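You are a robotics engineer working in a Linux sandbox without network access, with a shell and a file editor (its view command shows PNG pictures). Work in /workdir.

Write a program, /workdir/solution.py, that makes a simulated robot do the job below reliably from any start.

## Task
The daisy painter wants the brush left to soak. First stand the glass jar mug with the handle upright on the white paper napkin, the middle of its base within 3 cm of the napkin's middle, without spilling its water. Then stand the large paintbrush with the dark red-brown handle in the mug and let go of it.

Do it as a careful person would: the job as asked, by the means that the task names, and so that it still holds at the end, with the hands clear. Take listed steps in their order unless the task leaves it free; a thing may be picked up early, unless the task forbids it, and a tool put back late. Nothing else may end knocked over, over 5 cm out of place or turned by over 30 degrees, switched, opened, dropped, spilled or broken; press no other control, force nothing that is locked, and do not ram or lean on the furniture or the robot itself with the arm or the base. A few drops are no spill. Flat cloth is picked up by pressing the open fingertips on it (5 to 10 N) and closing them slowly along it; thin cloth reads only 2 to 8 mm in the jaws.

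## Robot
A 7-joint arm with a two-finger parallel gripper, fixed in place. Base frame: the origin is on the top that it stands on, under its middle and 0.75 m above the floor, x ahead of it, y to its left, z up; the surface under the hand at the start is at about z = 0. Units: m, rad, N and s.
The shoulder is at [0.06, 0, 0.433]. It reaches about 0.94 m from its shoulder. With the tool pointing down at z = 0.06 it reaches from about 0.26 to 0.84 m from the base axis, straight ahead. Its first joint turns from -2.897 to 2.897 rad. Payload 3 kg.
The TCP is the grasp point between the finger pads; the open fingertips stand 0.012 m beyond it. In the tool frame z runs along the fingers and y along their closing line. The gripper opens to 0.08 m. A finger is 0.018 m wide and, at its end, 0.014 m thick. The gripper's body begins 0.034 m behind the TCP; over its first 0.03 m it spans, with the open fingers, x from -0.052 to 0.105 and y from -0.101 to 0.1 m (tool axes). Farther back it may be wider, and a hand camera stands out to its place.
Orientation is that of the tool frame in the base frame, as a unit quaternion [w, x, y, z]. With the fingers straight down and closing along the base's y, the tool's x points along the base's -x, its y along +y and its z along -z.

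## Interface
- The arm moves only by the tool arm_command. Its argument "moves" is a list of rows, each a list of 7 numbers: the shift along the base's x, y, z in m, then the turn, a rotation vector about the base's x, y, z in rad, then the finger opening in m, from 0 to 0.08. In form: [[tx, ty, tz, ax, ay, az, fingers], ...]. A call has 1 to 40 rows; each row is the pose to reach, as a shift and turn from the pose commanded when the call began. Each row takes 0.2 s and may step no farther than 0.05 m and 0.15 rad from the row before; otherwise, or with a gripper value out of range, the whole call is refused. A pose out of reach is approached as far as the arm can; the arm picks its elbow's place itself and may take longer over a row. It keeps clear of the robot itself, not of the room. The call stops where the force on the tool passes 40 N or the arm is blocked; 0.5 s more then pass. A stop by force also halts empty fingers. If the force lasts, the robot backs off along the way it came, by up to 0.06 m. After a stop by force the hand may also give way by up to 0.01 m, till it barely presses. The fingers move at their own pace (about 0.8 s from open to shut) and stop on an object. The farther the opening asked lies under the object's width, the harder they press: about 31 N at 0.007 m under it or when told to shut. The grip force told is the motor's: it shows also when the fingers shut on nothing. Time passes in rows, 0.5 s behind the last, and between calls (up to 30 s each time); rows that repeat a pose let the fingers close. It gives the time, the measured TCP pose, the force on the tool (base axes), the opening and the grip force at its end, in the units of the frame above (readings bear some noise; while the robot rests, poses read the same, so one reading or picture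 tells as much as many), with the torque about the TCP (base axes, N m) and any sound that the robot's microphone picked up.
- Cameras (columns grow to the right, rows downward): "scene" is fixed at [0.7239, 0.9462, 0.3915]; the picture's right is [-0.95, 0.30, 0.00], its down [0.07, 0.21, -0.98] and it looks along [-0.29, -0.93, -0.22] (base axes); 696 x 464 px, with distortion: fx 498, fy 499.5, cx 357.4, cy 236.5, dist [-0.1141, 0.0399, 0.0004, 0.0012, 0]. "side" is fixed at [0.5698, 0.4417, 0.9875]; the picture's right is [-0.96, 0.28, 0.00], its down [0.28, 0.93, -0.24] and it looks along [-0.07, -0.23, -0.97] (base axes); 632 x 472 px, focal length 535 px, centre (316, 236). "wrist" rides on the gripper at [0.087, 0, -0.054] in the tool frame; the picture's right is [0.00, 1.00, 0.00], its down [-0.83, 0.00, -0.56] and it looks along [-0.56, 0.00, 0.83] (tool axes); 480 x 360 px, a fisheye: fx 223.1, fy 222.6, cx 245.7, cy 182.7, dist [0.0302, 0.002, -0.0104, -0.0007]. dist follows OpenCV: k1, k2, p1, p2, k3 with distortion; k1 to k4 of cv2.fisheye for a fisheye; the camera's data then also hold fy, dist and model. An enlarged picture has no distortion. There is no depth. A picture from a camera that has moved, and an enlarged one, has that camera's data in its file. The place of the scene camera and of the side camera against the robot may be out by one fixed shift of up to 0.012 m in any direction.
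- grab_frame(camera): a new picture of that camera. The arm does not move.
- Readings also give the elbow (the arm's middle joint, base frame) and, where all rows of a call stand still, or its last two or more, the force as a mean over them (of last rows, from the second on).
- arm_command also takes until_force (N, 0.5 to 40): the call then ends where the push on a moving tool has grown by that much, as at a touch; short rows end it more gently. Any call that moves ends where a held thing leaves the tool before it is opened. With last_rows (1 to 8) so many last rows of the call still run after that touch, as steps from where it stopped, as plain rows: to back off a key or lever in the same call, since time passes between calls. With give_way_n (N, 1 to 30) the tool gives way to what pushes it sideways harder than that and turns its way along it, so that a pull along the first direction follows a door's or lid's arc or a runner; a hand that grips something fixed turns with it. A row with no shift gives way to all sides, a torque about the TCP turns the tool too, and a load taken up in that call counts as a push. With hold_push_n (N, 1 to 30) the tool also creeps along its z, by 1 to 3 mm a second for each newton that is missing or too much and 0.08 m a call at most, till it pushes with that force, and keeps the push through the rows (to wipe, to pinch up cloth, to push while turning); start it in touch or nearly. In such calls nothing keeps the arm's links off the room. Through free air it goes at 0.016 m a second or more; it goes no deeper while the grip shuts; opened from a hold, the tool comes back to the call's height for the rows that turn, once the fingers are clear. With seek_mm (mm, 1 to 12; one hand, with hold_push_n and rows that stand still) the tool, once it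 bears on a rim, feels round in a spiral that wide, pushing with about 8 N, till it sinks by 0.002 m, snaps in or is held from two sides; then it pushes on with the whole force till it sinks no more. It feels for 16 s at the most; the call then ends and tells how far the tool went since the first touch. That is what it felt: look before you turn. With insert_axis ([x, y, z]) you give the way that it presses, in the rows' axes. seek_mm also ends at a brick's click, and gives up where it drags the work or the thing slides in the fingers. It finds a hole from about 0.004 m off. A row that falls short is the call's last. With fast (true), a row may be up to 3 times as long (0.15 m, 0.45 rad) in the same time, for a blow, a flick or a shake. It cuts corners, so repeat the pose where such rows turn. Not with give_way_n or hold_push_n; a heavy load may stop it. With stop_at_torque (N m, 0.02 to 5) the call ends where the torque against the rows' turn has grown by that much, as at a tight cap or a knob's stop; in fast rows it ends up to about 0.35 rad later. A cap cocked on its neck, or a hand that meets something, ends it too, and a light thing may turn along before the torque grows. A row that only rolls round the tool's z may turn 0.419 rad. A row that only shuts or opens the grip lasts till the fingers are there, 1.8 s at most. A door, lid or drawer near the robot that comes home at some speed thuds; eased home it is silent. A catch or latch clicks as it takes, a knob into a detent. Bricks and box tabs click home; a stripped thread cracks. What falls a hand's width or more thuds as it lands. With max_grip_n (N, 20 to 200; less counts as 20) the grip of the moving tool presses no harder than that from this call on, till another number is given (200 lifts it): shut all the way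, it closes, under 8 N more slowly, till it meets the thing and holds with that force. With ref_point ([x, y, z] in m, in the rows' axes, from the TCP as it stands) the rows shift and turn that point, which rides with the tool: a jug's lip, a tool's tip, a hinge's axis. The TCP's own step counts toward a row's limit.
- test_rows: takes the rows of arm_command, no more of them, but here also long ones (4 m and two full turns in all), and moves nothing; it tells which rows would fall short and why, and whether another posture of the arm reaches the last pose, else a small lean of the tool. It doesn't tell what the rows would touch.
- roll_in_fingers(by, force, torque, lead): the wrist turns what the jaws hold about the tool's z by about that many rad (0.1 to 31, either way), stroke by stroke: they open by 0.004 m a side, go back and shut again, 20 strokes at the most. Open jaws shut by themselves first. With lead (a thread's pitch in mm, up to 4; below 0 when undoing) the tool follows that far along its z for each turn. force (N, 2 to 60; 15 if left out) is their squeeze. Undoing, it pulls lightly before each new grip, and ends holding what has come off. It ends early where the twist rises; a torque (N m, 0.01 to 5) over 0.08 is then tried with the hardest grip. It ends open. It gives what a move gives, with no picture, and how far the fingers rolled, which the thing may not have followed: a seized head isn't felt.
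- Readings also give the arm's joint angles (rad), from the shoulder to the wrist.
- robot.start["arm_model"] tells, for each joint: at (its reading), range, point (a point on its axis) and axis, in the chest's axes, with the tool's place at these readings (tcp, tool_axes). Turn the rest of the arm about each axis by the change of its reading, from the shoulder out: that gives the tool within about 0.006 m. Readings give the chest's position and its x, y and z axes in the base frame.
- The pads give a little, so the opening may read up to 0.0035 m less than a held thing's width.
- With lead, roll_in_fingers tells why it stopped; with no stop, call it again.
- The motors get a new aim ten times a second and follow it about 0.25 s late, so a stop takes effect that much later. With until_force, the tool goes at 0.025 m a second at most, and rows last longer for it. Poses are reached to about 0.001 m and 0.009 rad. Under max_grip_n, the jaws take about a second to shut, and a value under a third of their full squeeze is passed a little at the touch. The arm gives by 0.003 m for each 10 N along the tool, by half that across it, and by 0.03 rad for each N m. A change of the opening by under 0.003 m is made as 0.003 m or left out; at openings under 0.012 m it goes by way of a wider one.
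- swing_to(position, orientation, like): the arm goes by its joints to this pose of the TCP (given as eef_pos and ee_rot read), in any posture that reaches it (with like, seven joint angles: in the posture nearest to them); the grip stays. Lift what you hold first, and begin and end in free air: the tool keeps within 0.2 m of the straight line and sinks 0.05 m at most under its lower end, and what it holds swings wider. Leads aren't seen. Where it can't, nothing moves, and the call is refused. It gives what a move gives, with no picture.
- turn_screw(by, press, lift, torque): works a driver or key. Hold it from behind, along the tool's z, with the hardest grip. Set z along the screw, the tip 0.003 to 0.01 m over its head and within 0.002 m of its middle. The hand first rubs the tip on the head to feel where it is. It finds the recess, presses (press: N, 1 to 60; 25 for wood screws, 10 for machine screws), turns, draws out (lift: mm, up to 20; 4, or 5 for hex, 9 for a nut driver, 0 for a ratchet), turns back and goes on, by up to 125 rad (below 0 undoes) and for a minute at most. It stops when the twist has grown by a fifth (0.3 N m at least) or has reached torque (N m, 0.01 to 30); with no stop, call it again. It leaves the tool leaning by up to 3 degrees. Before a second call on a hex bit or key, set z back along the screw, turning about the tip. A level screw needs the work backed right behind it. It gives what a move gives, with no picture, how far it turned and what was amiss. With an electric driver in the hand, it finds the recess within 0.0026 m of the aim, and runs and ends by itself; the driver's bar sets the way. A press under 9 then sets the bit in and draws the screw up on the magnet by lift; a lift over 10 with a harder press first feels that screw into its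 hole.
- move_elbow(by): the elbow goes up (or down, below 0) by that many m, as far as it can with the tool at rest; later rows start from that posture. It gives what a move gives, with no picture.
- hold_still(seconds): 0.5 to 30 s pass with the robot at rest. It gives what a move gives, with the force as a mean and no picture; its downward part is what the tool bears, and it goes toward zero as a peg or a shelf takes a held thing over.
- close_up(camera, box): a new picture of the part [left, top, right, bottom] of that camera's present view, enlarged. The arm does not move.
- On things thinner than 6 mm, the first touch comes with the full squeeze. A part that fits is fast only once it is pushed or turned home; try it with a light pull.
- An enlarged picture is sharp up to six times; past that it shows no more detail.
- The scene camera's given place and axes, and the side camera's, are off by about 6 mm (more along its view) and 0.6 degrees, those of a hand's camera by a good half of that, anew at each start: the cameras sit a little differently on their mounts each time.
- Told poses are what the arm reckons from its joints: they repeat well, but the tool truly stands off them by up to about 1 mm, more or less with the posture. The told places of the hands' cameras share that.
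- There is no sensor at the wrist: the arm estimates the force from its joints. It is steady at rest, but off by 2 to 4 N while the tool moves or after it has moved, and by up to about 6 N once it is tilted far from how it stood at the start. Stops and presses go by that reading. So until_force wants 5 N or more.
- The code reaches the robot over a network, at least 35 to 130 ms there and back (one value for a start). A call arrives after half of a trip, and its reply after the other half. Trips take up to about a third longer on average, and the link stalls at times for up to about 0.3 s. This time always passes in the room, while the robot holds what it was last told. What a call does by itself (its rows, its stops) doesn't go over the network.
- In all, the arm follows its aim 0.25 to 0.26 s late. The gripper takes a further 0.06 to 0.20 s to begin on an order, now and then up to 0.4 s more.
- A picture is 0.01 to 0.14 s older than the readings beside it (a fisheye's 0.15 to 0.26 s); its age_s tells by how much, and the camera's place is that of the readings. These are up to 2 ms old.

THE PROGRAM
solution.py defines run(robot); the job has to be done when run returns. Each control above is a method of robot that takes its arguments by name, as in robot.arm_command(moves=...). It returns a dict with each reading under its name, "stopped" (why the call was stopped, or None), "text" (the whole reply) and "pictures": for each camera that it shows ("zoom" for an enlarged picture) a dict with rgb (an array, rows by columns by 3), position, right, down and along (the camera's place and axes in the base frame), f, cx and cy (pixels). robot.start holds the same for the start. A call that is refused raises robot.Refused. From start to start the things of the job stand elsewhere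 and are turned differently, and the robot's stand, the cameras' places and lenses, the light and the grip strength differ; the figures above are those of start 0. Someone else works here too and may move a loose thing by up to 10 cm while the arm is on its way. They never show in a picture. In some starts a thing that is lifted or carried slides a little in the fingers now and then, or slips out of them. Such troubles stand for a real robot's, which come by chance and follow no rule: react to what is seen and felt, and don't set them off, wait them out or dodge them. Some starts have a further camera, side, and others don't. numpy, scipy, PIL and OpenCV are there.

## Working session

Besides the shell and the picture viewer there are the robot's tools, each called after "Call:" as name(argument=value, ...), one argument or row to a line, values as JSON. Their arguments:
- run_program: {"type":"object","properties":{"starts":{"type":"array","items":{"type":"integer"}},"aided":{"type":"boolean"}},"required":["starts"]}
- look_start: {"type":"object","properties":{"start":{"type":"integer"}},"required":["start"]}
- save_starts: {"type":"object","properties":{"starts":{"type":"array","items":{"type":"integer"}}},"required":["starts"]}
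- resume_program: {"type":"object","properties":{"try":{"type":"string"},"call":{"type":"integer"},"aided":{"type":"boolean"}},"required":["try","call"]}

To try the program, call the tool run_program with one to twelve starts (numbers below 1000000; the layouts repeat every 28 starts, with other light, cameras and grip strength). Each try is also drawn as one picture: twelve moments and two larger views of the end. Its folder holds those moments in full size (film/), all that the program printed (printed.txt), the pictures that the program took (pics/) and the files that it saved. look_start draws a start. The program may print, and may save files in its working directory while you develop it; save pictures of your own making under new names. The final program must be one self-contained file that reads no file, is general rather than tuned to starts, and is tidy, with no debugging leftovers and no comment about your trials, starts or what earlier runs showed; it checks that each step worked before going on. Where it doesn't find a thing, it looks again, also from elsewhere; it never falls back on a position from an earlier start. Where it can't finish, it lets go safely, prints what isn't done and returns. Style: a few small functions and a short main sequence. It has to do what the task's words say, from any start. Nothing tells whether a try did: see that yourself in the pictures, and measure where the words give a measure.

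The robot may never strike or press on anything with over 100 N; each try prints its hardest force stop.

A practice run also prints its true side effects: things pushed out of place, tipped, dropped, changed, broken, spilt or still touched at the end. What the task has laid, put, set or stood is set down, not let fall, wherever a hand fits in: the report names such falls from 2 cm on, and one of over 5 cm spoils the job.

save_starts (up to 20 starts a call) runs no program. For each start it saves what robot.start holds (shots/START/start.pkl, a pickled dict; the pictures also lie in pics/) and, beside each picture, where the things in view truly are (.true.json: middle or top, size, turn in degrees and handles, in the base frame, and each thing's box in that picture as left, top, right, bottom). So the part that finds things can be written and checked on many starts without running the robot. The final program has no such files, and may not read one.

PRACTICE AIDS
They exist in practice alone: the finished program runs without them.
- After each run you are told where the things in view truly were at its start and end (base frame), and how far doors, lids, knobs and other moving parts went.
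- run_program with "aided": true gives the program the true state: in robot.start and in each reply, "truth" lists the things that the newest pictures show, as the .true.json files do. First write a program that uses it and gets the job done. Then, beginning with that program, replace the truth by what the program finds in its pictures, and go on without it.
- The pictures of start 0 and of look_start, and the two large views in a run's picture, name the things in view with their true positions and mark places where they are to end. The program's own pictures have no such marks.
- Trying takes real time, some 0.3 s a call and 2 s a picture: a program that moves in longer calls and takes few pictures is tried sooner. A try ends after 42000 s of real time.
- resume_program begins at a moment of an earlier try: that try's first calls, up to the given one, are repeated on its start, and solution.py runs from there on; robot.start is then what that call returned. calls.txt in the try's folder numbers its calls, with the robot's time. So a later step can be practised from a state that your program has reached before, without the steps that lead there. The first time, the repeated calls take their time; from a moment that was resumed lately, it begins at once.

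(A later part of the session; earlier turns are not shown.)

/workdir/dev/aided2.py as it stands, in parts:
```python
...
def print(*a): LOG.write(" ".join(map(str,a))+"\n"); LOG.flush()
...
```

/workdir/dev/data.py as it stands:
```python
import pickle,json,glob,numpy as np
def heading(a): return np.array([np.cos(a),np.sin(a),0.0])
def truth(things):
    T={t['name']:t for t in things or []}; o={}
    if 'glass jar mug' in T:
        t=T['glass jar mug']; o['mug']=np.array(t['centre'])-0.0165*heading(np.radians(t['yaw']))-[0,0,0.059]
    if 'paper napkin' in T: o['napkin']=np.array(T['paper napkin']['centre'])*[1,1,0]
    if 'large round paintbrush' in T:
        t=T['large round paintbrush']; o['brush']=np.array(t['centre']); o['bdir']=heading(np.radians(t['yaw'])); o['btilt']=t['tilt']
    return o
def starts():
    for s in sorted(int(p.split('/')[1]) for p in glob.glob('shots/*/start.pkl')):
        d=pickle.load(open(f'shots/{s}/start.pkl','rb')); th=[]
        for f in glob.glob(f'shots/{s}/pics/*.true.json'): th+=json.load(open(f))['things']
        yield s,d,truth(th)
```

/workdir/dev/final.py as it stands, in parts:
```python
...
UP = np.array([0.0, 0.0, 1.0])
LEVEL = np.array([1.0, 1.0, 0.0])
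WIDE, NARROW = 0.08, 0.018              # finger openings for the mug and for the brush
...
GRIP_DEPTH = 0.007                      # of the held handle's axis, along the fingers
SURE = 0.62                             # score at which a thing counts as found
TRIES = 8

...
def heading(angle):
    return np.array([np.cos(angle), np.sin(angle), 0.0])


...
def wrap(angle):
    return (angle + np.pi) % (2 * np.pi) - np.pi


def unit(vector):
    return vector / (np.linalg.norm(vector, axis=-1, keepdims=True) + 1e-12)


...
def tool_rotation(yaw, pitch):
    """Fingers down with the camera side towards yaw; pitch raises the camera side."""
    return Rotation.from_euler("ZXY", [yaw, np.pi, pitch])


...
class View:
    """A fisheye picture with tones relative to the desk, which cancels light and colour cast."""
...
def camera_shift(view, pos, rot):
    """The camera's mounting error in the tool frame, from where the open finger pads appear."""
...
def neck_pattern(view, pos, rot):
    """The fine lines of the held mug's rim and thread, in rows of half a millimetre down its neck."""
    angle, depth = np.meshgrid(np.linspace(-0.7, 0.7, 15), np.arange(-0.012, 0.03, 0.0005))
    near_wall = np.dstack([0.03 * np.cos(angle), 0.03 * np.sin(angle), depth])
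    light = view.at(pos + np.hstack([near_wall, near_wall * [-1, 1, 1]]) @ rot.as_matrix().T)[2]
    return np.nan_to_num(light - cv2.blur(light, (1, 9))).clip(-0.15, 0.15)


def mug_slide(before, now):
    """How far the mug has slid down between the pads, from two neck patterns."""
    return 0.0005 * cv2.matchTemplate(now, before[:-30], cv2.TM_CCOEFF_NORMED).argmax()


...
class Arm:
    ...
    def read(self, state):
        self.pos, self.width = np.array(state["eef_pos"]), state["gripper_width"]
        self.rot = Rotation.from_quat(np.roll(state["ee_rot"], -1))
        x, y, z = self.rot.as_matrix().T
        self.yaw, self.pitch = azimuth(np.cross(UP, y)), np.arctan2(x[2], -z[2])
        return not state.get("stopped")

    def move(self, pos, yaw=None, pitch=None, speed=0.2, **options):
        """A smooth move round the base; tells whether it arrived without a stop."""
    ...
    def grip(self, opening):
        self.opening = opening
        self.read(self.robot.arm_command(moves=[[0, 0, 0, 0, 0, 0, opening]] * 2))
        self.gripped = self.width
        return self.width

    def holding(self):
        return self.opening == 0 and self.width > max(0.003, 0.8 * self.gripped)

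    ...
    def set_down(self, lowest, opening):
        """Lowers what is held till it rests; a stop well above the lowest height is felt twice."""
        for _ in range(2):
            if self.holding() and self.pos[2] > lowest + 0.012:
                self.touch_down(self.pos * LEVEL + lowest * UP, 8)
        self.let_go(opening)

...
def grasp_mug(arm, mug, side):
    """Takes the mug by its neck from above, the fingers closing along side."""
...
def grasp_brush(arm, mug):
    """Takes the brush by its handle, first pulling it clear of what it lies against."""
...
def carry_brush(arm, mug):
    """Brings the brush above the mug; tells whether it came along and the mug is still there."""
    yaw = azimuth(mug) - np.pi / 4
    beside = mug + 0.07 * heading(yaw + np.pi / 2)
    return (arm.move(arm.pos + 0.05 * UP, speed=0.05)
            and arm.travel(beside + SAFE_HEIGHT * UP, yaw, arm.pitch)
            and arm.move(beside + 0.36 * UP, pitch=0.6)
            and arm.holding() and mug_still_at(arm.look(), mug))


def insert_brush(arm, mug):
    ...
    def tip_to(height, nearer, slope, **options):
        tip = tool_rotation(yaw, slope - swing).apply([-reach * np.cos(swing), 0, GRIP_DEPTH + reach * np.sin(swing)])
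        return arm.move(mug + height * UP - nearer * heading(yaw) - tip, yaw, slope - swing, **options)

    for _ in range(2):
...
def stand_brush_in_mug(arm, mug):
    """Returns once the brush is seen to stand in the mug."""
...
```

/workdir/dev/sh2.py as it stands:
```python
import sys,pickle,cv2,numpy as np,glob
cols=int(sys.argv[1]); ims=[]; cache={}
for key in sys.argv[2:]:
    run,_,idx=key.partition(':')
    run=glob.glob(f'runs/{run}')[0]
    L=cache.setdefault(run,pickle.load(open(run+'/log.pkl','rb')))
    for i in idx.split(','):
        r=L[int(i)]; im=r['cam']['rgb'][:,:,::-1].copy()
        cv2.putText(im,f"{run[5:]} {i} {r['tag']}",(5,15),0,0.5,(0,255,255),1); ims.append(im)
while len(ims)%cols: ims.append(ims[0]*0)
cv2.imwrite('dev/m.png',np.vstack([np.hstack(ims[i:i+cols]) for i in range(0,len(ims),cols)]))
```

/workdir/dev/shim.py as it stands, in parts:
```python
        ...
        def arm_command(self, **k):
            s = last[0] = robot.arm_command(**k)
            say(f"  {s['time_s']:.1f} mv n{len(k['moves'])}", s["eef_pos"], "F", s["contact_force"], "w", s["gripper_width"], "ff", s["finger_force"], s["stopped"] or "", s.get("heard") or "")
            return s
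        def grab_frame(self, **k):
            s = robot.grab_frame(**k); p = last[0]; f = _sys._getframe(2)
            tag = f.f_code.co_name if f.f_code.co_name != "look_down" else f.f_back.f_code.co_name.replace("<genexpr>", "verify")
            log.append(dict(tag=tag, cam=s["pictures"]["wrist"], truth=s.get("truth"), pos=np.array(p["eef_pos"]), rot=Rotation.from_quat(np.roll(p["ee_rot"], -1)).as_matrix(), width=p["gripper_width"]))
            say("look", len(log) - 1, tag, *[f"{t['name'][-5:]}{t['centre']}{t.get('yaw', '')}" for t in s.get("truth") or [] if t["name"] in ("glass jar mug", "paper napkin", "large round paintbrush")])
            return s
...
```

```bash
cd /workdir && cat > dev/t7.py <<'E'
import sys; sys.path.insert(0,'dev')
from data import pickle,glob
from final import *
np.set_printoptions(linewidth=250,precision=1,suppress=True)
for run_ in sorted(glob.glob('runs/014*')):
    L=pickle.load(open(run_+'/log.pkl','rb'))
    sh=np.median([camera_shift(View(r['cam']),r['pos'],Rotation.from_matrix(r['rot'])) for r in L if r['width']>0.079][:7],0)
    def pat(r):
        v=View(r['cam']); v.position+=r['rot']@sh; return neck_pattern(v,r['pos'],Rotation.from_matrix(r['rot']))
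    def rel(r):
        t=[t for t in r['truth'] if t['name']=='glass jar mug']; return (r['pos'][2]-t[0]['centre'][2])*1e3 if t else np.nan
    groups=[]
    for r in L:
        if r['tag']=='grasp_mug': groups.append(([],[]))
        if r['tag'] in('ref_look','carry_mug') and groups and not groups[-1][1]: groups[-1][0].append(r)
        if r['tag']=='carry': groups[-1][1].append(r)
    for refs,cur in groups:
        print(run_[5:],'true rel',np.array([rel(c) for c in cur]))
        for r in refs: print('   ref %.1f'%rel(r),np.array([1e3*mug_slide(pat(r),pat(c))-(rel(c)-rel(r)) for c in cur]))
E
python3 dev/t7.py; grep -n "left the tool\|limit" runs/014_start*/trace.txt | cut -c1-170
```

```text
014_start16 true rel [55.7]
   ref 43.4 [1.2]
   ref 47.4 [0.7]
   ref 50.8 [0.6]
   ref 55.7 [0.]
014_start16 true rel [55.  54.5 55.2]
   ref 44.2 [0.7 0.7 0. ]
   ref 46.4 [ 0.4  0.4 -0.3]
   ref 51.4 [-0.1  0.4 -0.3]
   ref 55.0 [ 0.   0.5 -0.2]
014_start16 true rel [55.7]
   ref 43.7 [0.]
   ref 46.9 [0.2]
   ref 50.6 [-0.1]
   ref 55.7 [0.]
014_start16 true rel [55.4 55.6]
   ref 44.1 [0.2 0. ]
   ref 46.1 [-0.3 -0.5]
   ref 51.4 [-0.5 -0.7]
   ref 55.4 [ 0.  -0.2]
014_start16 true rel [54.  54.1 54.  53.7 54.2 53.9]
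   ref 43.7 [0.7 0.1 0.7 1.  0.  0.8]
   ref 46.9 [0.4 0.3 0.9 0.7 0.2 0.5]
   ref 51.8 [-0.2 -0.8 -0.2  0.1 -0.9 -0.1]
   ref 54.0 [ 0.  -0.1  0.5  0.3 -0.2  0.1]
014_start43 true rel [54.7 54.5 54.  54.9 54.9 54.6 54.5]
   ref 43.9 [-0.3 -0.1  0.4  0.  -0.5 -0.2 -0.1]
   ref 46.7 [ 0.   0.2  0.7 -0.2 -0.2  0.1  0.2]
   ref 51.2 [ 0.5  0.7  1.2 -0.2 -0.2  0.1  0.2]
   ref 54.7 [ 0.   0.2  0.7 -0.2 -0.2  0.1  0.2]
014_start47 true rel [54.8 54.5 54.5 54.9 54.6 54.4 55.2 54.4]
   ref 44.3 [ 0.  -0.7  0.3 -0.1  0.2  0.4 -0.4  0.4]
   ref 46.1 [ 0.3  0.1  0.6  0.7  0.5  0.7 -0.1  0.7]
   ref 51.5 [-0.3 -0.5  0.   0.1 -0.1  0.1 -0.7  0.1]
   ref 54.8 [ 0.   0.3  0.3 -0.1  0.2  0.4 -0.4  0.4]
014_start52 true rel [55.7 55.1 55.1 55.7 55.7 55.3 55.1 55.5]
   ref 43.8 [0.6 0.2 0.7 0.1 0.1 0.  0.2 0.3]
   ref 46.7 [0.5 0.1 0.6 0.  0.  0.4 0.6 0.2]
   ref 50.9 [ 0.2 -0.2  0.3 -0.3 -0.3  0.1  0.3  0.4]
   ref 55.7 [0.  0.6 0.6 0.  0.  0.4 0.6 0.2]
runs/014_start16/trace.txt:41:  46.9 mv n5 [0.2597, 0.2927, 0.1361] F [-3.2, -1.3, -1.4] w 0.0442 ff 0.0 stopped in row 5: the held thing left the tool; the commanded pos
runs/014_start16/trace.txt:76:  85.1 mv n10 [0.3305, 0.2453, 0.1367] F [-3.0, 0.4, -1.6] w 0.0179 ff 0.1 stopped in row 4: the held thing left the tool; the commanded pos
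runs/014_start16/trace.txt:105:  117.3 mv n5 [0.3151, 0.2529, 0.1366] F [-2.1, 0.2, -0.9] w 0.0352 ff 0.1 stopped in row 5: the held thing left the tool; the commanded po
runs/014_start16/trace.txt:137:  151.9 mv n10 [0.3643, 0.2207, 0.1356] F [-2.6, 1.4, 0.2] w 0.0232 ff 0.1 stopped in row 9: the held thing left the tool; the commanded po
```

```bash
cd /workdir && python3 - <<'E'
s=open('dev/final.py').read()
def rep(a,b):
    global s
    assert s.count(a)==1,(s.count(a),a)
    s=s.replace(a,b)
rep('''        self.read(self.robot.arm_command(moves=[[0, 0, 0, 0, 0, 0, opening]] * 2))
''','''        for _ in range(2):  # a knock halts the fingers
            if self.read(self.robot.arm_command(moves=[[0, 0, 0, 0, 0, 0, opening]] * 2)):
                break
''')
rep('TRIES = 8','TRIES = 12')
open('dev/final.py','w').write(s)
E
awk 'length>110{print FILENAME": "FNR": "length}' dev/final.py; sed -n 1,32p dev/final.py; sed -n '/^# The arm/,/^# The brush/p' dev/final.py
```

```text
dev/final.py: 336: 123
dev/final.py: 536: 118
"""Stands the jar mug on the napkin, then stands the large paintbrush in the mug.

Everything is found with the wrist camera. Lengths are in metres, angles in radians.
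"""
import cv2
import numpy as np
from scipy.spatial.transform import Rotation

UP = np.array([0.0, 0.0, 1.0])
LEVEL = np.array([1.0, 1.0, 0.0])

WIDE, NARROW = 0.08, 0.018              # finger openings for the mug and for the brush
PADS = np.array([0.009, 0.0, 0.0024])   # middle of the pads' camera side, tool frame
PAD_SPAN = 0.0982                       # between the pads' outer edges when wide open
NEAREST = 0.37                          # the hand can't rise or sink closer to the base
SAFE_HEIGHT = 0.26                      # of the hand when it crosses the desk
CLOSE_VIEW = 0.34                       # height of the camera when it measures a thing
SWEEPS = [(0.48, 0.52, (0.0, 0.6, 1.2)),                # the camera's reach, height and directions;
          (0.40, 0.52, (-0.3, 0.3, 0.9, 1.3)),          # far to the sides it stays above tall things
          (0.42, 0.68, (-1.4, -0.7, 0.0, 0.7, 1.4, 2.1))]

WATER_HEIGHT, NECK_HEIGHT, RIM_HEIGHT, NECK_WIDTH = 0.08, 0.11, 0.1165, 0.0612
BRUSH_LENGTH, HANDLE_LENGTH, BRUSH_RADIUS = 0.2275, 0.172, 0.005
PINCH_AT, GRIP_AT = 0.017, 0.072        # from the end of the handle
GRIP_DEPTH = 0.007                      # of the held handle's axis, along the fingers
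SURE = 0.62                             # score at which a thing counts as found
TRIES = 12


class Unfinished(Exception):
    """The job can't be completed."""

# The arm

class Arm:
    def __init__(self, robot):
        self.robot, self.opening, self.gripped = robot, WIDE, WIDE
        self.read(robot.start)
        start = View(robot.start["pictures"]["wrist"])
        self.camera = self.rot.inv().apply(start.position - self.pos)
        self.shifts = [camera_shift(start, self.pos, self.rot)]
        self.last_seen = {}

    def read(self, state):
        self.pos, self.width = np.array(state["eef_pos"]), state["gripper_width"]
        self.rot = Rotation.from_quat(np.roll(state["ee_rot"], -1))
        x, y, z = self.rot.as_matrix().T
        self.yaw, self.pitch = azimuth(np.cross(UP, y)), np.arctan2(x[2], -z[2])
        return not state.get("stopped")

    def move(self, pos, yaw=None, pitch=None, speed=0.2, **options):
        """A smooth move round the base; tells whether it arrived without a stop."""
        def polar(point, yaw, pitch):
            return np.array([distance(point), azimuth(point), point[2], wrist_turn(point, yaw), pitch])
        start = polar(self.pos, self.yaw, self.pitch)
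        change = polar(pos, self.yaw if yaw is None else yaw, self.pitch if pitch is None else pitch) - start
        length = np.linalg.norm(change[:3] * [1, max(start[0], distance(pos)), 1])
        turn = np.hypot(change[1] + change[3], change[4])
        count = int(max(length / (0.2 * speed), turn / (0.45 * speed))) + 2
        share = np.arange(1, count + 1) / count
        share -= (0.2 if speed >= 0.2 else 0.5) * np.sin(2 * np.pi * share) / (2 * np.pi)
        path = [(r * heading(a) + z * UP, tool_rotation(a + turn + 1.25 * np.pi, pitch))
                for r, a, z, turn, pitch in start + share[:, None] * change]
        for first in range(0, count, 39):
            rows = [[*(point - self.pos), *(rot * self.rot.inv()).as_rotvec(), self.opening]
                    for point, rot in path[first:first + 39]]
            if not self.read(self.robot.arm_command(moves=np.array(rows + rows[-1:]).tolist(), **options)):
                return False
        return np.linalg.norm(self.pos - pos) < 0.006

    def travel(self, pos, yaw, pitch):
        """Up, across and down; tells whether it arrived."""
        height = max(self.pos[2], pos[2], SAFE_HEIGHT)
        legs = [(outside(self.pos, z), self.yaw, self.pitch) for z in (max(self.pos[2], 0.1), height)]
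        legs += [(outside(pos, z), yaw, pitch) for z in (height, max(pos[2], 0.1))] + [(pos, yaw, pitch)]
        for point, yaw, pitch in legs:
            there = np.linalg.norm(point - self.pos) < 0.003 and abs(wrap(yaw - self.yaw)) + abs(pitch - self.pitch) < 0.03
            if not there and not self.move(point, yaw, pitch):
                return False
        return True

    def touch_down(self, pos, force):
        return self.move(pos, speed=0.015, until_force=force)

    def grip(self, opening):
        self.opening = opening
        for _ in range(2):  # a knock halts the fingers
            if self.read(self.robot.arm_command(moves=[[0, 0, 0, 0, 0, 0, opening]] * 2)):
                break
        self.gripped = self.width
        return self.width

    def holding(self):
        return self.opening == 0 and self.width > max(0.003, 0.8 * self.gripped)

    def let_go(self, opening):
        """Opens and rises; empty fingers rise first."""
        if self.holding():
            self.grip(opening)
        self.move(self.pos + 0.04 * UP)

    def set_down(self, lowest, opening):
        """Lowers what is held till it rests; a stop well above the lowest height is felt twice."""
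        for _ in range(2):
            if self.holding() and self.pos[2] > lowest + 0.012:
                self.touch_down(self.pos * LEVEL + lowest * UP, 8)
        self.let_go(opening)

    def look(self):
        view = View(self.robot.grab_frame(camera="wrist")["pictures"]["wrist"])
        if self.width > WIDE - 0.001:
            self.shifts.append(camera_shift(view, self.pos, self.rot))
        view.position += self.rot.apply(np.median(self.shifts, axis=0))
        return view

    def look_down(self, point, height):
        """A view from straight above the point, the fingers open."""
        self.opening, yaw, pitch = WIDE, azimuth(point) - np.pi / 2, 0.4
        self.travel(outside(point, height) - tool_rotation(yaw, pitch).apply(self.camera), yaw, pitch)
        return self.look()


# Searching

def guesses(arm, find, least):
    """Where the thing was last seen, then the best place of each sweep round the base."""
    if find in arm.last_seen:
        yield arm.last_seen[find]
    for reach, height, angles in SWEEPS:
        score, place = 0, None
        for angle in sorted(angles, key=lambda angle: abs(angle - azimuth(arm.pos))):
            view = arm.look_down(reach * heading(angle), height)
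            score, place = best([(score, place), find(view, view.position, 0.42)[:2]])
            if score > SURE:
                break
        if score > least and distance(place) < 0.86:
            yield place


def locate(arm, find, name, least):
    """Finds a thing and measures it from straight above; gives the view and what find gives."""
    for place in guesses(arm, find, least):
        for _ in range(3):
            view = arm.look_down(place, CLOSE_VIEW)
            score, *found = find(view, view.position, 0.26)
            if score < least:
                break
            place = found[0]
            if distance(outside(place, 0), view.position) < 0.04:
                arm.last_seen[find] = place
                return (view, *found)
    raise Unfinished(f"the {name} was not found")


# The mug

def grasp_mug(arm, mug, side):
    """Takes the mug by its neck from above, the fingers closing along side."""
    yaw = min(azimuth(side) + np.array([-0.5, 0.5]) * np.pi, key=lambda yaw: abs(wrist_turn(mug, yaw)))
    if not (arm.travel(mug + (NECK_HEIGHT + 0.045) * UP, yaw, 0.0) and mug_still_at(arm.look(), mug)):
        return False
    for foot in (0.0, 0.013):  # it may stand on something flat
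        arm.touch_down(mug + (foot + NECK_HEIGHT) * UP, 8)
        if arm.pos[2] < foot + NECK_HEIGHT + 0.004 and abs(arm.grip(0.0) - NECK_WIDTH) < 0.004:
            return True
        arm.grip(WIDE)
    return False


def carry_mug(arm, napkin, side):
    """Carries the mug slowly and just clear of the flat things, so that a slip does not spill it."""
    origin, neck = arm.pos, neck_pattern(arm.look(), arm.pos, arm.rot)

    def carry(point, lift):
        for spot in np.linspace(arm.pos, point, int(distance(arm.pos, point) / 0.07) + 2)[1:]:
            height = origin[2] + lift + mug_slide(neck, neck_pattern(arm.look(), arm.pos, arm.rot))
            if not arm.move(spot * LEVEL + height * UP, speed=0.04):
                return False
        return True

    if carry(origin, 0.022) and carry(napkin + 0.125 * side, 0.022):
        score, napkin = find_napkin(arm.look(), napkin, 0.2)
        if score > SURE:
            arm.last_seen[find_napkin] = napkin
        carry(napkin if score > SURE else origin, 0.026)
    arm.set_down(NECK_HEIGHT - 0.008, WIDE)
    arm.last_seen[find_mug] = arm.pos * LEVEL


def stand_mug_on_napkin(arm):
    """Gives the mug's place once it is seen to stand on the middle of the napkin."""
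    for _ in range(TRIES):
        mug, napkin = arm.last_seen.get(find_mug), arm.last_seen.get(find_napkin)
        if mug is None or distance(mug, napkin) > 0.1:
            _, napkin = locate(arm, find_napkin, "napkin", 0.55)
        view, mug = locate(arm, find_mug, "mug", 0.42)
        if distance(mug, napkin) < 0.02 and stands_on_paper(view, mug):
            return mug
        side = unit(mug - napkin if distance(mug, napkin) > 0.1 else -napkin)
        if grasp_mug(arm, mug, side):
            carry_mug(arm, napkin, side)
    raise Unfinished("the mug does not stand on the napkin")


# The brush
```

```bash
cd /workdir && python3 - <<'E'
s=open('dev/final.py').read()
def rep(a,b):
    global s
    assert s.count(a)==1,(s.count(a),a)
    s=s.replace(a,b)
rep('''            there = np.linalg.norm(point - self.pos) < 0.003 and abs(wrap(yaw - self.yaw)) + abs(pitch - self.pitch) < 0.03
            if not there and not self.move(point, yaw, pitch):
''','''            turn = abs(wrap(yaw - self.yaw)) + abs(pitch - self.pitch)
            if (np.linalg.norm(point - self.pos) > 0.003 or turn > 0.03) and not self.move(point, yaw, pitch):
''')
rep('''        tip = tool_rotation(yaw, slope - swing).apply([-reach * np.cos(swing), 0, GRIP_DEPTH + reach * np.sin(swing)])
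        return arm.move(mug + height * UP - nearer * heading(yaw) - tip, yaw, slope - swing, **options)
''','''        tip = [-reach * np.cos(swing), 0, GRIP_DEPTH + reach * np.sin(swing)]
        pos = mug + height * UP - nearer * heading(yaw) - tool_rotation(yaw, slope - swing).apply(tip)
        return arm.move(pos, yaw, slope - swing, **options)
''')
rep('beside = mug + 0.07 * heading(yaw + np.pi / 2)','beside = mug + 0.07 * heading(yaw - np.pi / 2)')
rep('CLOSE_VIEW = 0.34 ','CLOSE_VIEW = 0.37 ')
open('dev/final.py','w').write(s)
E
cat > dev/moved.py <<'E'

_locate, _pose, _stand, _done = locate, brush_pose, stand_mug_on_napkin, set()
def _once(key, d):
    if key in _done: return 0
    _done.add(key); return np.array(d)
def locate(arm, find, name, least):
    if not _done: print(sorted(arm.robot.grab_frame(camera="wrist")))
    r = list(_locate(arm, find, name, least))
    if name != "brush":
        r[1] = r[1] + _once(name, [-0.03, 0.09, 0] if name == "napkin" else [0.05, 0.04, 0]); arm.last_seen[find] = r[1]
    return r
def brush_pose(*a):
    end, way = _pose(*a); return end + _once("pose", [0.0, 0.0, 0]) + _once("pose2", 1) * 0.06 * np.cross(UP, way), way
def stand_mug_on_napkin(arm):
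    return _stand(arm) + _once("stand", [-0.03, 0.03, 0])
E
cat dev/final.py dev/moved.py dev/shim.py > solution.py; python3 -c "import solution"
```

```text
(no output)
```

Call:
run_program(
  starts=[45,49],
  aided=true,
)

```text
start 45: the program ran to its end; ended at 220 s after 132 calls; force stops 0; side effects: none; picture: runs/015_start45/film.png
truly, at the start (base frame, m): glass jar mug middle [0.39, -0.053, 0.059], turned 0.0 degrees; paper napkin middle [0.387, 0.405, 0.003], its own corners [[0.345, 0.357, 0.0], [0.346, 0.357, 0.001], [0.35, 0.36, 0.015], [0.345, 0.365, 0.012]], 24% lying open; large round paintbrush middle [0.546, 0.186, 0.005], turned 178.0 degrees; desk fan plug middle [0.23, 0.708, 0.13], turned 0.0 degrees; desk fan vanes middle [-0.118, 0.533, 0.265], turned to 0.0 degrees (shut 0.0, open 180.0); phone middle [0.235, 0.405, 0.005], turned 2.0 degrees; masking tape middle [0.09, 0.57, 0.013], turned 0.0 degrees; daisy painting middle [0.345, 0.27, 0.011], its own corners [[0.244, 0.194, 0.011], [0.45, 0.2, 0.011], [0.445, 0.346, 0.011], [0.24, 0.339, 0.011]], 100% lying open
truly, at the end (base frame, m): glass jar mug middle [0.404, 0.406, 0.062], turned 0.0 degrees; paper napkin middle [0.389, 0.404, 0.003], its own corners [[0.345, 0.358, 0.0], [0.346, 0.359, 0.001], [0.351, 0.36, 0.017], [0.348, 0.365, 0.015]], 24% lying open; large round paintbrush middle [0.405, 0.404, 0.111], turned -177.0 degrees; phone middle [0.235, 0.405, 0.005], turned 2.0 degrees; daisy painting middle [0.345, 0.27, 0.011], its own corners [[0.244, 0.194, 0.011], [0.45, 0.2, 0.011], [0.445, 0.346, 0.011], [0.24, 0.339, 0.011]], 100% lying open; sketchbook middle [0.347, 0.27, 0.007], turned 2.0 degrees; desk fan plug middle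 [0.23, 0.708, 0.13], turned 0.0 degrees; short sponge piece middle [0.48, 0.313, 0.007]; pencil middle [0.09, 0.25, 0.004], turned 82.0 degrees; long sponge strip middle [0.48, 0.27, 0.007]; white paint pan middle [0.501, 0.323, 0.007], turned 0.0 degrees; scarlet paint pan middle [0.501, 0.302, 0.007], turned 0.0 degrees; deep violet paint pan middle [0.501, 0.282, 0.007], turned 1.0 degrees; pan tray middle [0.509, 0.302, 0.007], turned 0.0 degrees; flesh tint paint pan middle [0.517, 0.323, 0.007], turned 1.0 degrees; emerald paint pan middle [0.501, 0.26, 0.007], turned 90.0 degrees
truly, parts that move: desk fan vanes turns from 0 (shut) to 180 (open) degrees: 0 at the start, 0 to 0 on the way, 0 at the end; desk fan speed dial turns from 0 (shut) to 120 (open) degrees: 0 at the start, 0 to 0 on the way, 0 at the end
['pictures', 'stopped', 'taken', 'text', 'truth']

start 49: the program ran to its end; ended at 190 s after 113 calls; force stops 0; side effects: none; picture: runs/015_start49/film.png
truly, at the start (base frame, m): glass jar mug middle [0.589, 0.401, 0.059], turned -135.0 degrees; paper napkin middle [0.684, 0.112, 0.003], its own corners [[0.68, 0.175, 0.0], [0.68, 0.175, 0.001], [0.679, 0.17, 0.015], [0.685, 0.17, 0.012]], 24% lying open; large round paintbrush middle [0.417, 0.155, 0.005], turned 43.0 degrees; red ochre paint pan middle [0.49, 0.145, 0.007], turned -45.0 degrees; burnt sienna paint pan middle [0.475, 0.13, 0.007], turned -46.0 degrees; raw sienna paint pan middle [0.461, 0.116, 0.007], turned -46.0 degrees; emerald paint pan middle [0.501, 0.133, 0.007], turned -45.0 degrees; viridian paint pan middle [0.487, 0.119, 0.007], turned -45.0 degrees; pan tray middle [0.481, 0.124, 0.007], turned -45.0 degrees; deep green paint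 pan middle [0.473, 0.104, 0.007], turned -45.0 degrees; raw umber paint pan middle [0.445, 0.1, 0.007], turned -45.0 degrees; long sponge strip middle [0.523, 0.141, 0.007]; deep violet paint pan middle [0.517, 0.118, 0.007], turned -134.0 degrees; violet paint pan middle [0.505, 0.107, 0.007], turned -135.0 degrees; sap green paint pan middle [0.457, 0.088, 0.007], turned -45.0 degrees; indigo paint pan middle [0.49, 0.092, 0.007], turned -135.0 degrees
truly, at the end (base frame, m): glass jar mug middle [0.67, 0.097, 0.062], turned -135.0 degrees; paper napkin middle [0.684, 0.107, 0.003], its own corners [[0.688, 0.17, 0.0], [0.688, 0.169, 0.005], [0.684, 0.166, 0.012], [0.69, 0.164, 0.012]], 24% lying open; large round paintbrush middle [0.693, 0.099, 0.111], turned 145.0 degrees; long sponge strip middle [0.523, 0.141, 0.007]; deep violet paint pan middle [0.517, 0.118, 0.007], turned -134.0 degrees; emerald paint pan middle [0.501, 0.133, 0.007], turned -45.0 degrees; scarlet paint pan middle [0.531, 0.104, 0.007], turned -135.0 degrees; short sponge piece middle [0.554, 0.111, 0.007]; red ochre paint pan middle [0.49, 0.145, 0.007], turned -45.0 degrees; violet paint pan middle [0.505, 0.107, 0.007], turned -135.0 degrees; bright red paint pan middle [0.52, 0.092, 0.007], turned -135.0 degrees; white paint pan middle [0.546, 0.089, 0.007], turned -135.0 degrees; viridian paint pan middle [0.487, 0.119, 0.007], turned -45.0 degrees; pan tray middle [0.525, 0.098, 0.007], turned -135.0 degrees; burnt sienna paint pan middle [0.475, 0.13, 0.007], turned -46.0 degrees; flesh tint paint pan middle [0.534, 0.078, 0.007], turned -134.0 degrees
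truly, parts that move: paint box lid turns from 0 (shut) to 180 (open) degrees: 180 at the start, 180 to 180 on the way, 180 at the end
['pictures', 'stopped', 'taken', 'text', 'truth']
```

```bash
cd /workdir && for s in 45 49; do grep -v " mv n\|^look\|fit_handle\|mug_slide" runs/015_start$s/trace.txt | sed 's/^ *//; s/ -> /:/; s/, 0.0\]/]/; s/, 0.005\].*//' | tr '\n' '|' | cut -c1-2200; echo; echo; done; python3 dev/sh2.py 3 015_start45:-6,-4,-1 015_start49:-6,-4,-1
```

```text
find_napkin:(0.848, [0.392, 0.4081])|find_napkin:(0.844, [0.3905, 0.405])|find_mug:(0.093, [0.3679, 0.2904])|find_mug:(0.425, [0.379, -0.047])|find_mug:(0.795, [0.3727, -0.0579])|find_mug:(0.931, [0.3745, -0.0539])|find_mug:(0.773, [0.3765, -0.0559])|mug_still_at:False|grasp_mug:False|find_napkin:(0.827, [0.3892, 0.4072])|find_napkin:(0.814, [0.3917, 0.4055])|find_mug:(0.854, [0.3712, -0.0562])|find_mug:(0.940, [0.3757, -0.0546])|find_mug:(0.561, [0.3677, -0.0546])|mug_still_at:True|grasp_mug:True|find_napkin:(0.858, [0.3887, 0.4055])|find_mug:(0.953, [0.3887, 0.4034])|stands_on_paper:True|stand_mug_on_napkin:[0.3587, 0.4334]|find_handle:(0.289, [0.0875, 0.2114|find_handle:(0.832, [0.5826, 0.1846|find_handle:(0.807, [0.577, 0.1825|brush_pose:([0.6592, 0.12|bare_desk:True|bare_desk:True|hover:None|grasp_brush:False|find_mug:(0.933, [0.3907, 0.4034])|mug_still_at:False|find_mug:(0.947, [0.3891, 0.4043])|stands_on_paper:True|stand_mug_on_napkin:[0.3891, 0.4043]|find_handle:(0.807, [0.5781, 0.1819|brush_pose:([0.6614, 0.1802|bare_desk:True|bare_desk:False|hover:[0.6467, 0.1821]|find_handle:(0.792, [0.5751, 0.1554|brush_pose:([0.6603, 0.1533|bare_desk:True|bare_desk:True|hover:None|grasp_brush:False|find_mug:(0.957, [0.3891, 0.4043])|mug_still_at:True|find_handle:(0.778, [0.5147, 0.1369|find_handle:(0.826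, [0.5135, 0.137|brush_pose:([0.5973, 0.1354|bare_desk:True|bare_desk:True|hover:[0.5256, 0.141]|grasp_brush:True|find_mug:(0.841, [0.3871, 0.4103])|mug_still_at:True|carry_brush:True|brush_swing:0.055|brush_swing:0.038|insert_brush:None|handle_in_mug:True|stand_brush_in_mug:None|


find_napkin:(0.873, [0.6852, 0.1079])|find_napkin:(0.880, [0.6826, 0.109])|find_mug:(0.459, [0.5879, 0.3698])|find_mug:(0.618, [0.5998, 0.4105])|find_mug:(0.008, [0.4896, 0.4195])|find_mug:(0.849, [0.6022, 0.413])|find_mug:(0.610, [0.6042, 0.409])|mug_still_at:False|grasp_mug:False|find_napkin:(0.878, [0.6825, 0.1089])|find_napkin:(0.888, [0.6843, 0.1086])|find_mug:(0.815, [0.5979, 0.4102])|find_mug:(0.872, [0.6023, 0.4128])|find_mug:(0.552, [0.5943, 0.4108])|mug_still_at:True|grasp_mug:True|find_napkin:(0.752, [0.6843, 0.1086])|find_mug:(0.675, [0.6824, 0.1078])|stands_on_paper:True|stand_mug_on_napkin:[0.6524, 0.1378]|find_handle:(0.809, [0.3958, 0.1304|find_handle:(0.811, [0.3948, 0.1313|brush_pose:([0.294, 0.1206|bare_desk:True|bare_desk:True|hover:None|grasp_brush:False|find_mug:(0.720, [0.6844, 0.1058])|mug_still_at:False|find_mug:(0.676, [0.682, 0.1072])|stands_on_paper:True|stand_mug_on_napkin:[0.682, 0.1072]|find_handle:(0.806, [0.3969, 0.1348|brush_pose:([0.3347, 0.0767|bare_desk:True|bare_desk:False|hover:[0.3436, 0.0869]|find_handle:(0.851, [0.3791, 0.1546|brush_pose:([0.3164, 0.0971|bare_desk:True|bare_desk:True|hover:[0.3676, 0.1446]|grasp_brush:True|find_mug:(0.776, [0.684, 0.1132])|mug_still_at:True|carry_brush:True|brush_swing:-0.052|brush_swing:-0.025|insert_brush:None|handle_in_mug:True|stand_brush_in_mug:None|
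```

View /workdir/dev/m.png

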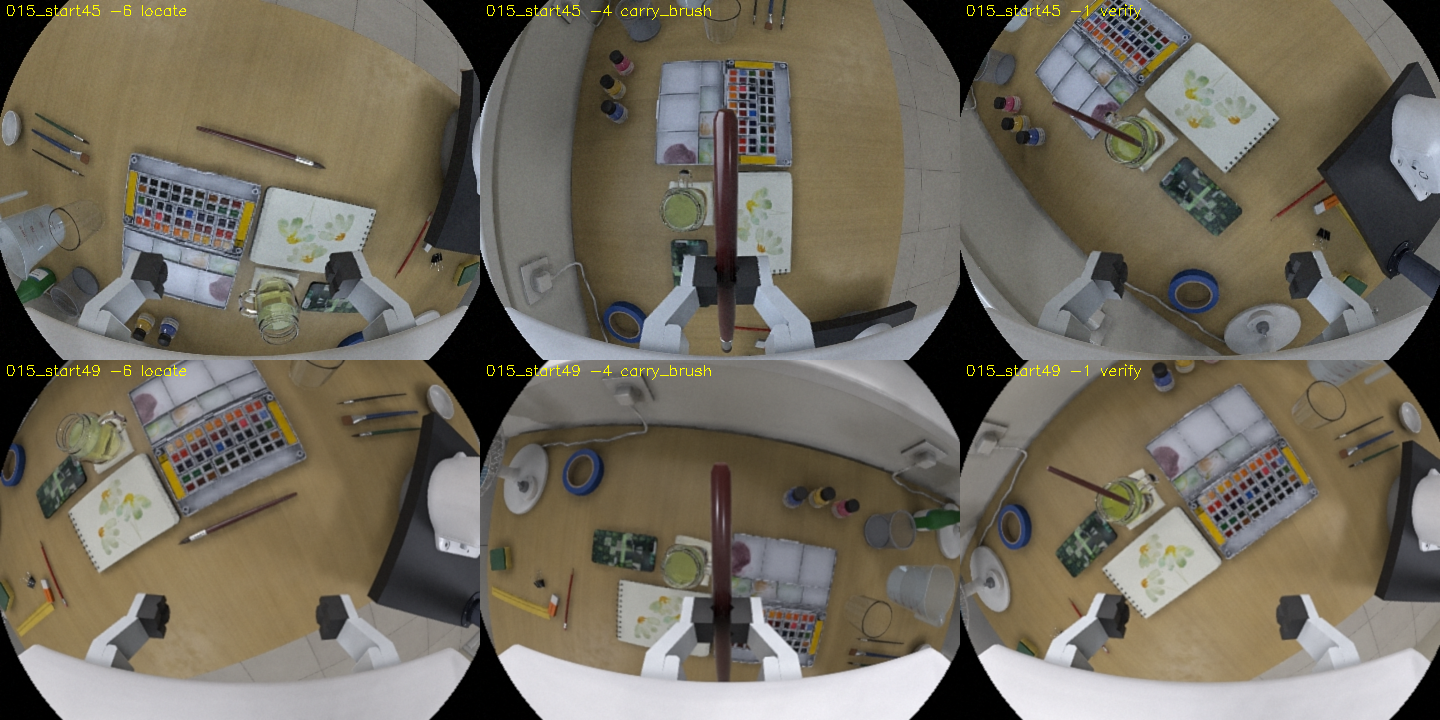

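```bash
cd /workdir && grep "^look" runs/015_start45/trace.txt | sed 's/.*\(brush\[[^]]*\]\).*/\1/' | uniq | head; python3 - <<'E'
s=open('dev/final.py').read()
a='''            if not arm.move(spot * LEVEL + height * UP, speed=0.04):
'''
assert a in s
s=s.replace(a,'''            if not (arm.move(spot * LEVEL + height * UP, speed=0.04) and arm.holding()):
''')
open('dev/final.py','w').write(s)
E
cat > dev/raised.py <<'E'

def run(robot):
    arm = Arm(robot)
    _, napkin = locate(arm, find_napkin, "napkin", 0.55)
    T = {t["name"]: t for t in robot.grab_frame(camera="wrist")["truth"]}
    book = np.array(T["sketchbook"]["centre"]) * LEVEL; u = heading(np.radians(T["sketchbook"]["yaw"])); v = np.cross(UP, u)
    view, mug = locate(arm, find_mug, "mug", 0.42)
    k = int(abs(mug[0]) * 1000) // 10 % 2
    mode = 0 if napkin[0] > 0.65 else 1 if napkin[0] > 0.55 else 2
    target = [book, book - 0.085 * v, book + 0.135 * u - 0.02 * v][mode]
    grasp_mug(arm, mug, unit(mug - napkin))
    arm.move(arm.pos + 0.022 * UP, speed=0.04); arm.move(target + arm.pos[2] * UP, speed=0.04)
    arm.set_down(0.102, WIDE); arm.last_seen[find_mug] = arm.pos * LEVEL
    mug = stand_mug_on_napkin(arm)
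    if grasp_brush(arm, mug):
        spot = [book + 0.25 * u - 0.02 * v, book + 0.02 * u - 0.05 * v, book + 0.27 * u - 0.06 * v][mode]
        arm.move(arm.pos + 0.06 * UP); arm.move(spot + 0.08 * UP, arm.yaw + 0.3); arm.grip(0.03)
    stand_brush_in_mug(arm, mug)
_r = run
def run(robot):
    try: _r(robot)
    except Unfinished as e: print(e)
E
cat dev/final.py dev/raised.py dev/shim.py > solution.py; python3 -c "import solution"
```

```text
brush[0.546, 0.186, 0.005]
brush[0.545, 0.16, 0.005]
brush[0.482, 0.142, 0.005]
brush[0.359, 0.334, 0.33]
brush[0.403, 0.405, 0.261]
brush[0.405, 0.404, 0.111]
```

Call:
run_program(
  starts=[51,61,58],
  aided=true,
)

```text
start 51: the program ran to its end; ended at 203 s after 113 calls; force stops 0; side effects: none; picture: runs/016_start51/film.png
truly, at the start (base frame, m): glass jar mug middle [0.298, 0.386, 0.059], turned -135.0 degrees; paper napkin middle [0.684, 0.112, 0.003], its own corners [[0.68, 0.175, 0.0], [0.68, 0.175, 0.001], [0.679, 0.17, 0.015], [0.685, 0.17, 0.012]], 24% lying open; large round paintbrush middle [0.417, 0.155, 0.005], turned 43.0 degrees
truly, at the end (base frame, m): glass jar mug middle [0.674, 0.099, 0.063], turned -140.0 degrees; paper napkin middle [0.682, 0.112, 0.003], its own corners [[0.679, 0.175, 0.0], [0.68, 0.173, 0.003], [0.677, 0.17, 0.017], [0.683, 0.168, 0.015]], 23% lying open; large round paintbrush middle [0.7, 0.102, 0.111], turned 144.0 degrees; long sponge strip middle [0.523, 0.141, 0.007]; deep violet paint pan middle [0.517, 0.118, 0.007], turned -134.0 degrees; emerald paint pan middle [0.501, 0.133, 0.007], turned -45.0 degrees; short sponge piece middle [0.554, 0.111, 0.007]; scarlet paint pan middle [0.531, 0.104, 0.007], turned -135.0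 degrees; red ochre paint pan middle [0.49, 0.145, 0.007], turned -45.0 degrees; violet paint pan middle [0.505, 0.107, 0.007], turned -135.0 degrees; white paint pan middle [0.546, 0.089, 0.007], turned -135.0 degrees; bright red paint pan middle [0.52, 0.092, 0.007], turned -135.0 degrees; viridian paint pan middle [0.487, 0.119, 0.007], turned -45.0 degrees; pan tray middle [0.525, 0.098, 0.007], turned -135.0 degrees; burnt sienna paint pan middle [0.475, 0.13, 0.007], turned -46.0 degrees; flesh tint paint pan middle [0.534, 0.078, 0.007], turned -134.0 degrees
truly, parts that move: paint box lid turns from 0 (shut) to 180 (open) degrees: 180 at the start, 180 to 180 on the way, 180 at the end

start 61: the program ran to its end; ended at 210 s after 116 calls; force stops 0; side effects: none; picture: runs/016_start61/film.png
truly, at the start (base frame, m): glass jar mug middle [0.312, 0.425, 0.059], turned -135.0 degrees; paper napkin middle [0.613, 0.112, 0.003], its own corners [[0.61, 0.175, 0.0], [0.609, 0.175, 0.001], [0.609, 0.17, 0.015], [0.615, 0.17, 0.012]], 24% lying open; large round paintbrush middle [0.347, 0.154, 0.005], turned 43.0 degrees
truly, at the end (base frame, m): glass jar mug middle [0.613, 0.088, 0.063], turned -132.0 degrees; paper napkin middle [0.611, 0.11, 0.004], its own corners [[0.612, 0.173, 0.0], [0.613, 0.17, 0.004], [0.61, 0.167, 0.02], [0.616, 0.165, 0.019]], 24% lying open; large round paintbrush middle [0.638, 0.093, 0.111], turned 143.0 degrees; short sponge piece middle [0.483, 0.111, 0.007]; long sponge strip middle [0.453, 0.141, 0.007]; scarlet paint pan middle [0.461, 0.104, 0.007], turned -135.0 degrees; deep violet paint pan middle [0.446, 0.118, 0.007], turned -134.0 degrees; white paint pan middle [0.475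, 0.089, 0.007], turned -135.0 degrees; emerald paint pan middle [0.431, 0.133, 0.007], turned -45.0 degrees; bright red paint pan middle [0.449, 0.092, 0.007], turned -135.0 degrees; violet paint pan middle [0.435, 0.106, 0.007], turned -135.0 degrees; pan tray middle [0.455, 0.098, 0.007], turned -135.0 degrees; flesh tint paint pan middle [0.463, 0.078, 0.007], turned -134.0 degrees; red ochre paint pan middle [0.419, 0.145, 0.007], turned -45.0 degrees; viridian paint pan middle [0.416, 0.119, 0.007], turned -45.0 degrees; deep red paint pan middle [0.434, 0.077, 0.007], turned -136.0 degrees
truly, parts that move: paint box lid turns from 0 (shut) to 180 (open) degrees: 180 at the start, 180 to 180 on the way, 180 at the end

start 58: the program ran to its end; ended at 202 s after 114 calls; force stops 1, the hardest at 49 N; side effects: none; picture: runs/016_start58/film.png
truly, at the start (base frame, m): glass jar mug middle [0.397, 0.067, 0.059], turned 0.0 degrees; paper napkin middle [0.437, 0.405, 0.003], its own corners [[0.395, 0.357, 0.0], [0.396, 0.357, 0.001], [0.4, 0.36, 0.015], [0.395, 0.365, 0.012]], 24% lying open; large round paintbrush middle [0.596, 0.186, 0.005], turned 178.0 degrees; desk fan vanes middle [-0.068, 0.533, 0.265], turned to 0.0 degrees (shut 0.0, open 180.0); phone middle [0.285, 0.405, 0.005], turned 2.0 degrees; pencil middle [0.14, 0.25, 0.004], turned 82.0 degrees; eraser middle [0.091, 0.225, 0.006], turned 71.0 degrees; binder clip middle [0.029, 0.282, 0.005], turned 20.0 degrees; masking tape middle [0.14, 0.57, 0.013], turned 0.0 degrees; desk fan speed dial middle [-0.042, 0.519, 0.047], turned to 0.0 degrees (shut 0.0, open 120.0); desk fan middle [-0.104, 0.552, 0.2], turned 62.0 degrees; desk fan plug middle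 [0.28, 0.708, 0.13], turned 0.0 degrees; daisy painting middle [0.395, 0.27, 0.011], its own corners [[0.294, 0.194, 0.011], [0.5, 0.2, 0.011], [0.495, 0.346, 0.011], [0.29, 0.339, 0.011]], 100% lying open; sketchbook middle [0.397, 0.27, 0.007], turned 2.0 degrees
truly, at the end (base frame, m): glass jar mug middle [0.457, 0.405, 0.062], turned 0.0 degrees; paper napkin middle [0.438, 0.404, 0.003], its own corners [[0.395, 0.357, 0.003], [0.396, 0.358, 0.009], [0.401, 0.359, 0.017], [0.398, 0.364, 0.016]], 24% lying open; large round paintbrush middle [0.457, 0.404, 0.11], turned 178.0 degrees; phone middle [0.285, 0.405, 0.005], turned 2.0 degrees; daisy painting middle [0.395, 0.27, 0.011], its own corners [[0.294, 0.194, 0.011], [0.5, 0.2, 0.011], [0.495, 0.346, 0.011], [0.29, 0.339, 0.011]], 100% lying open; sketchbook middle [0.397, 0.27, 0.007], turned 2.0 degrees; desk fan plug middle [0.28, 0.708, 0.13], turned 0.0 degrees; pencil middle [0.14, 0.25, 0.004], turned 82.0 degrees; short sponge piece middle [0.53, 0.313, 0.007]; long sponge strip middle [0.53, 0.27, 0.007]; white paint pan middle [0.551, 0.323, 0.007], turned 0.0 degrees; scarlet paint pan middle [0.551, 0.302, 0.007], turned 0.0 degrees; deep violet paint pan middle [0.551, 0.282, 0.007], turned 1.0 degrees; pan tray middle [0.559, 0.302, 0.007], turned 0.0 degrees; flesh tint paint pan middle [0.567, 0.323, 0.007], turned 1.0 degrees; masking tape middle [0.14, 0.57, 0.013], turned 0.0 degrees
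truly, parts that move: desk fan vanes turns from 0 (shut) to 180 (open) degrees: 0 at the start, 0 to 0 on the way, 0 at the end; desk fan speed dial turns from 0 (shut) to 120 (open) degrees: 0 at the start, 0 to 0 on the way, 0 at the end; window handle turns from 0 (shut) to 90 (open) degrees: 0 at the start, 0 to 0 on the way, 0 at the end
```

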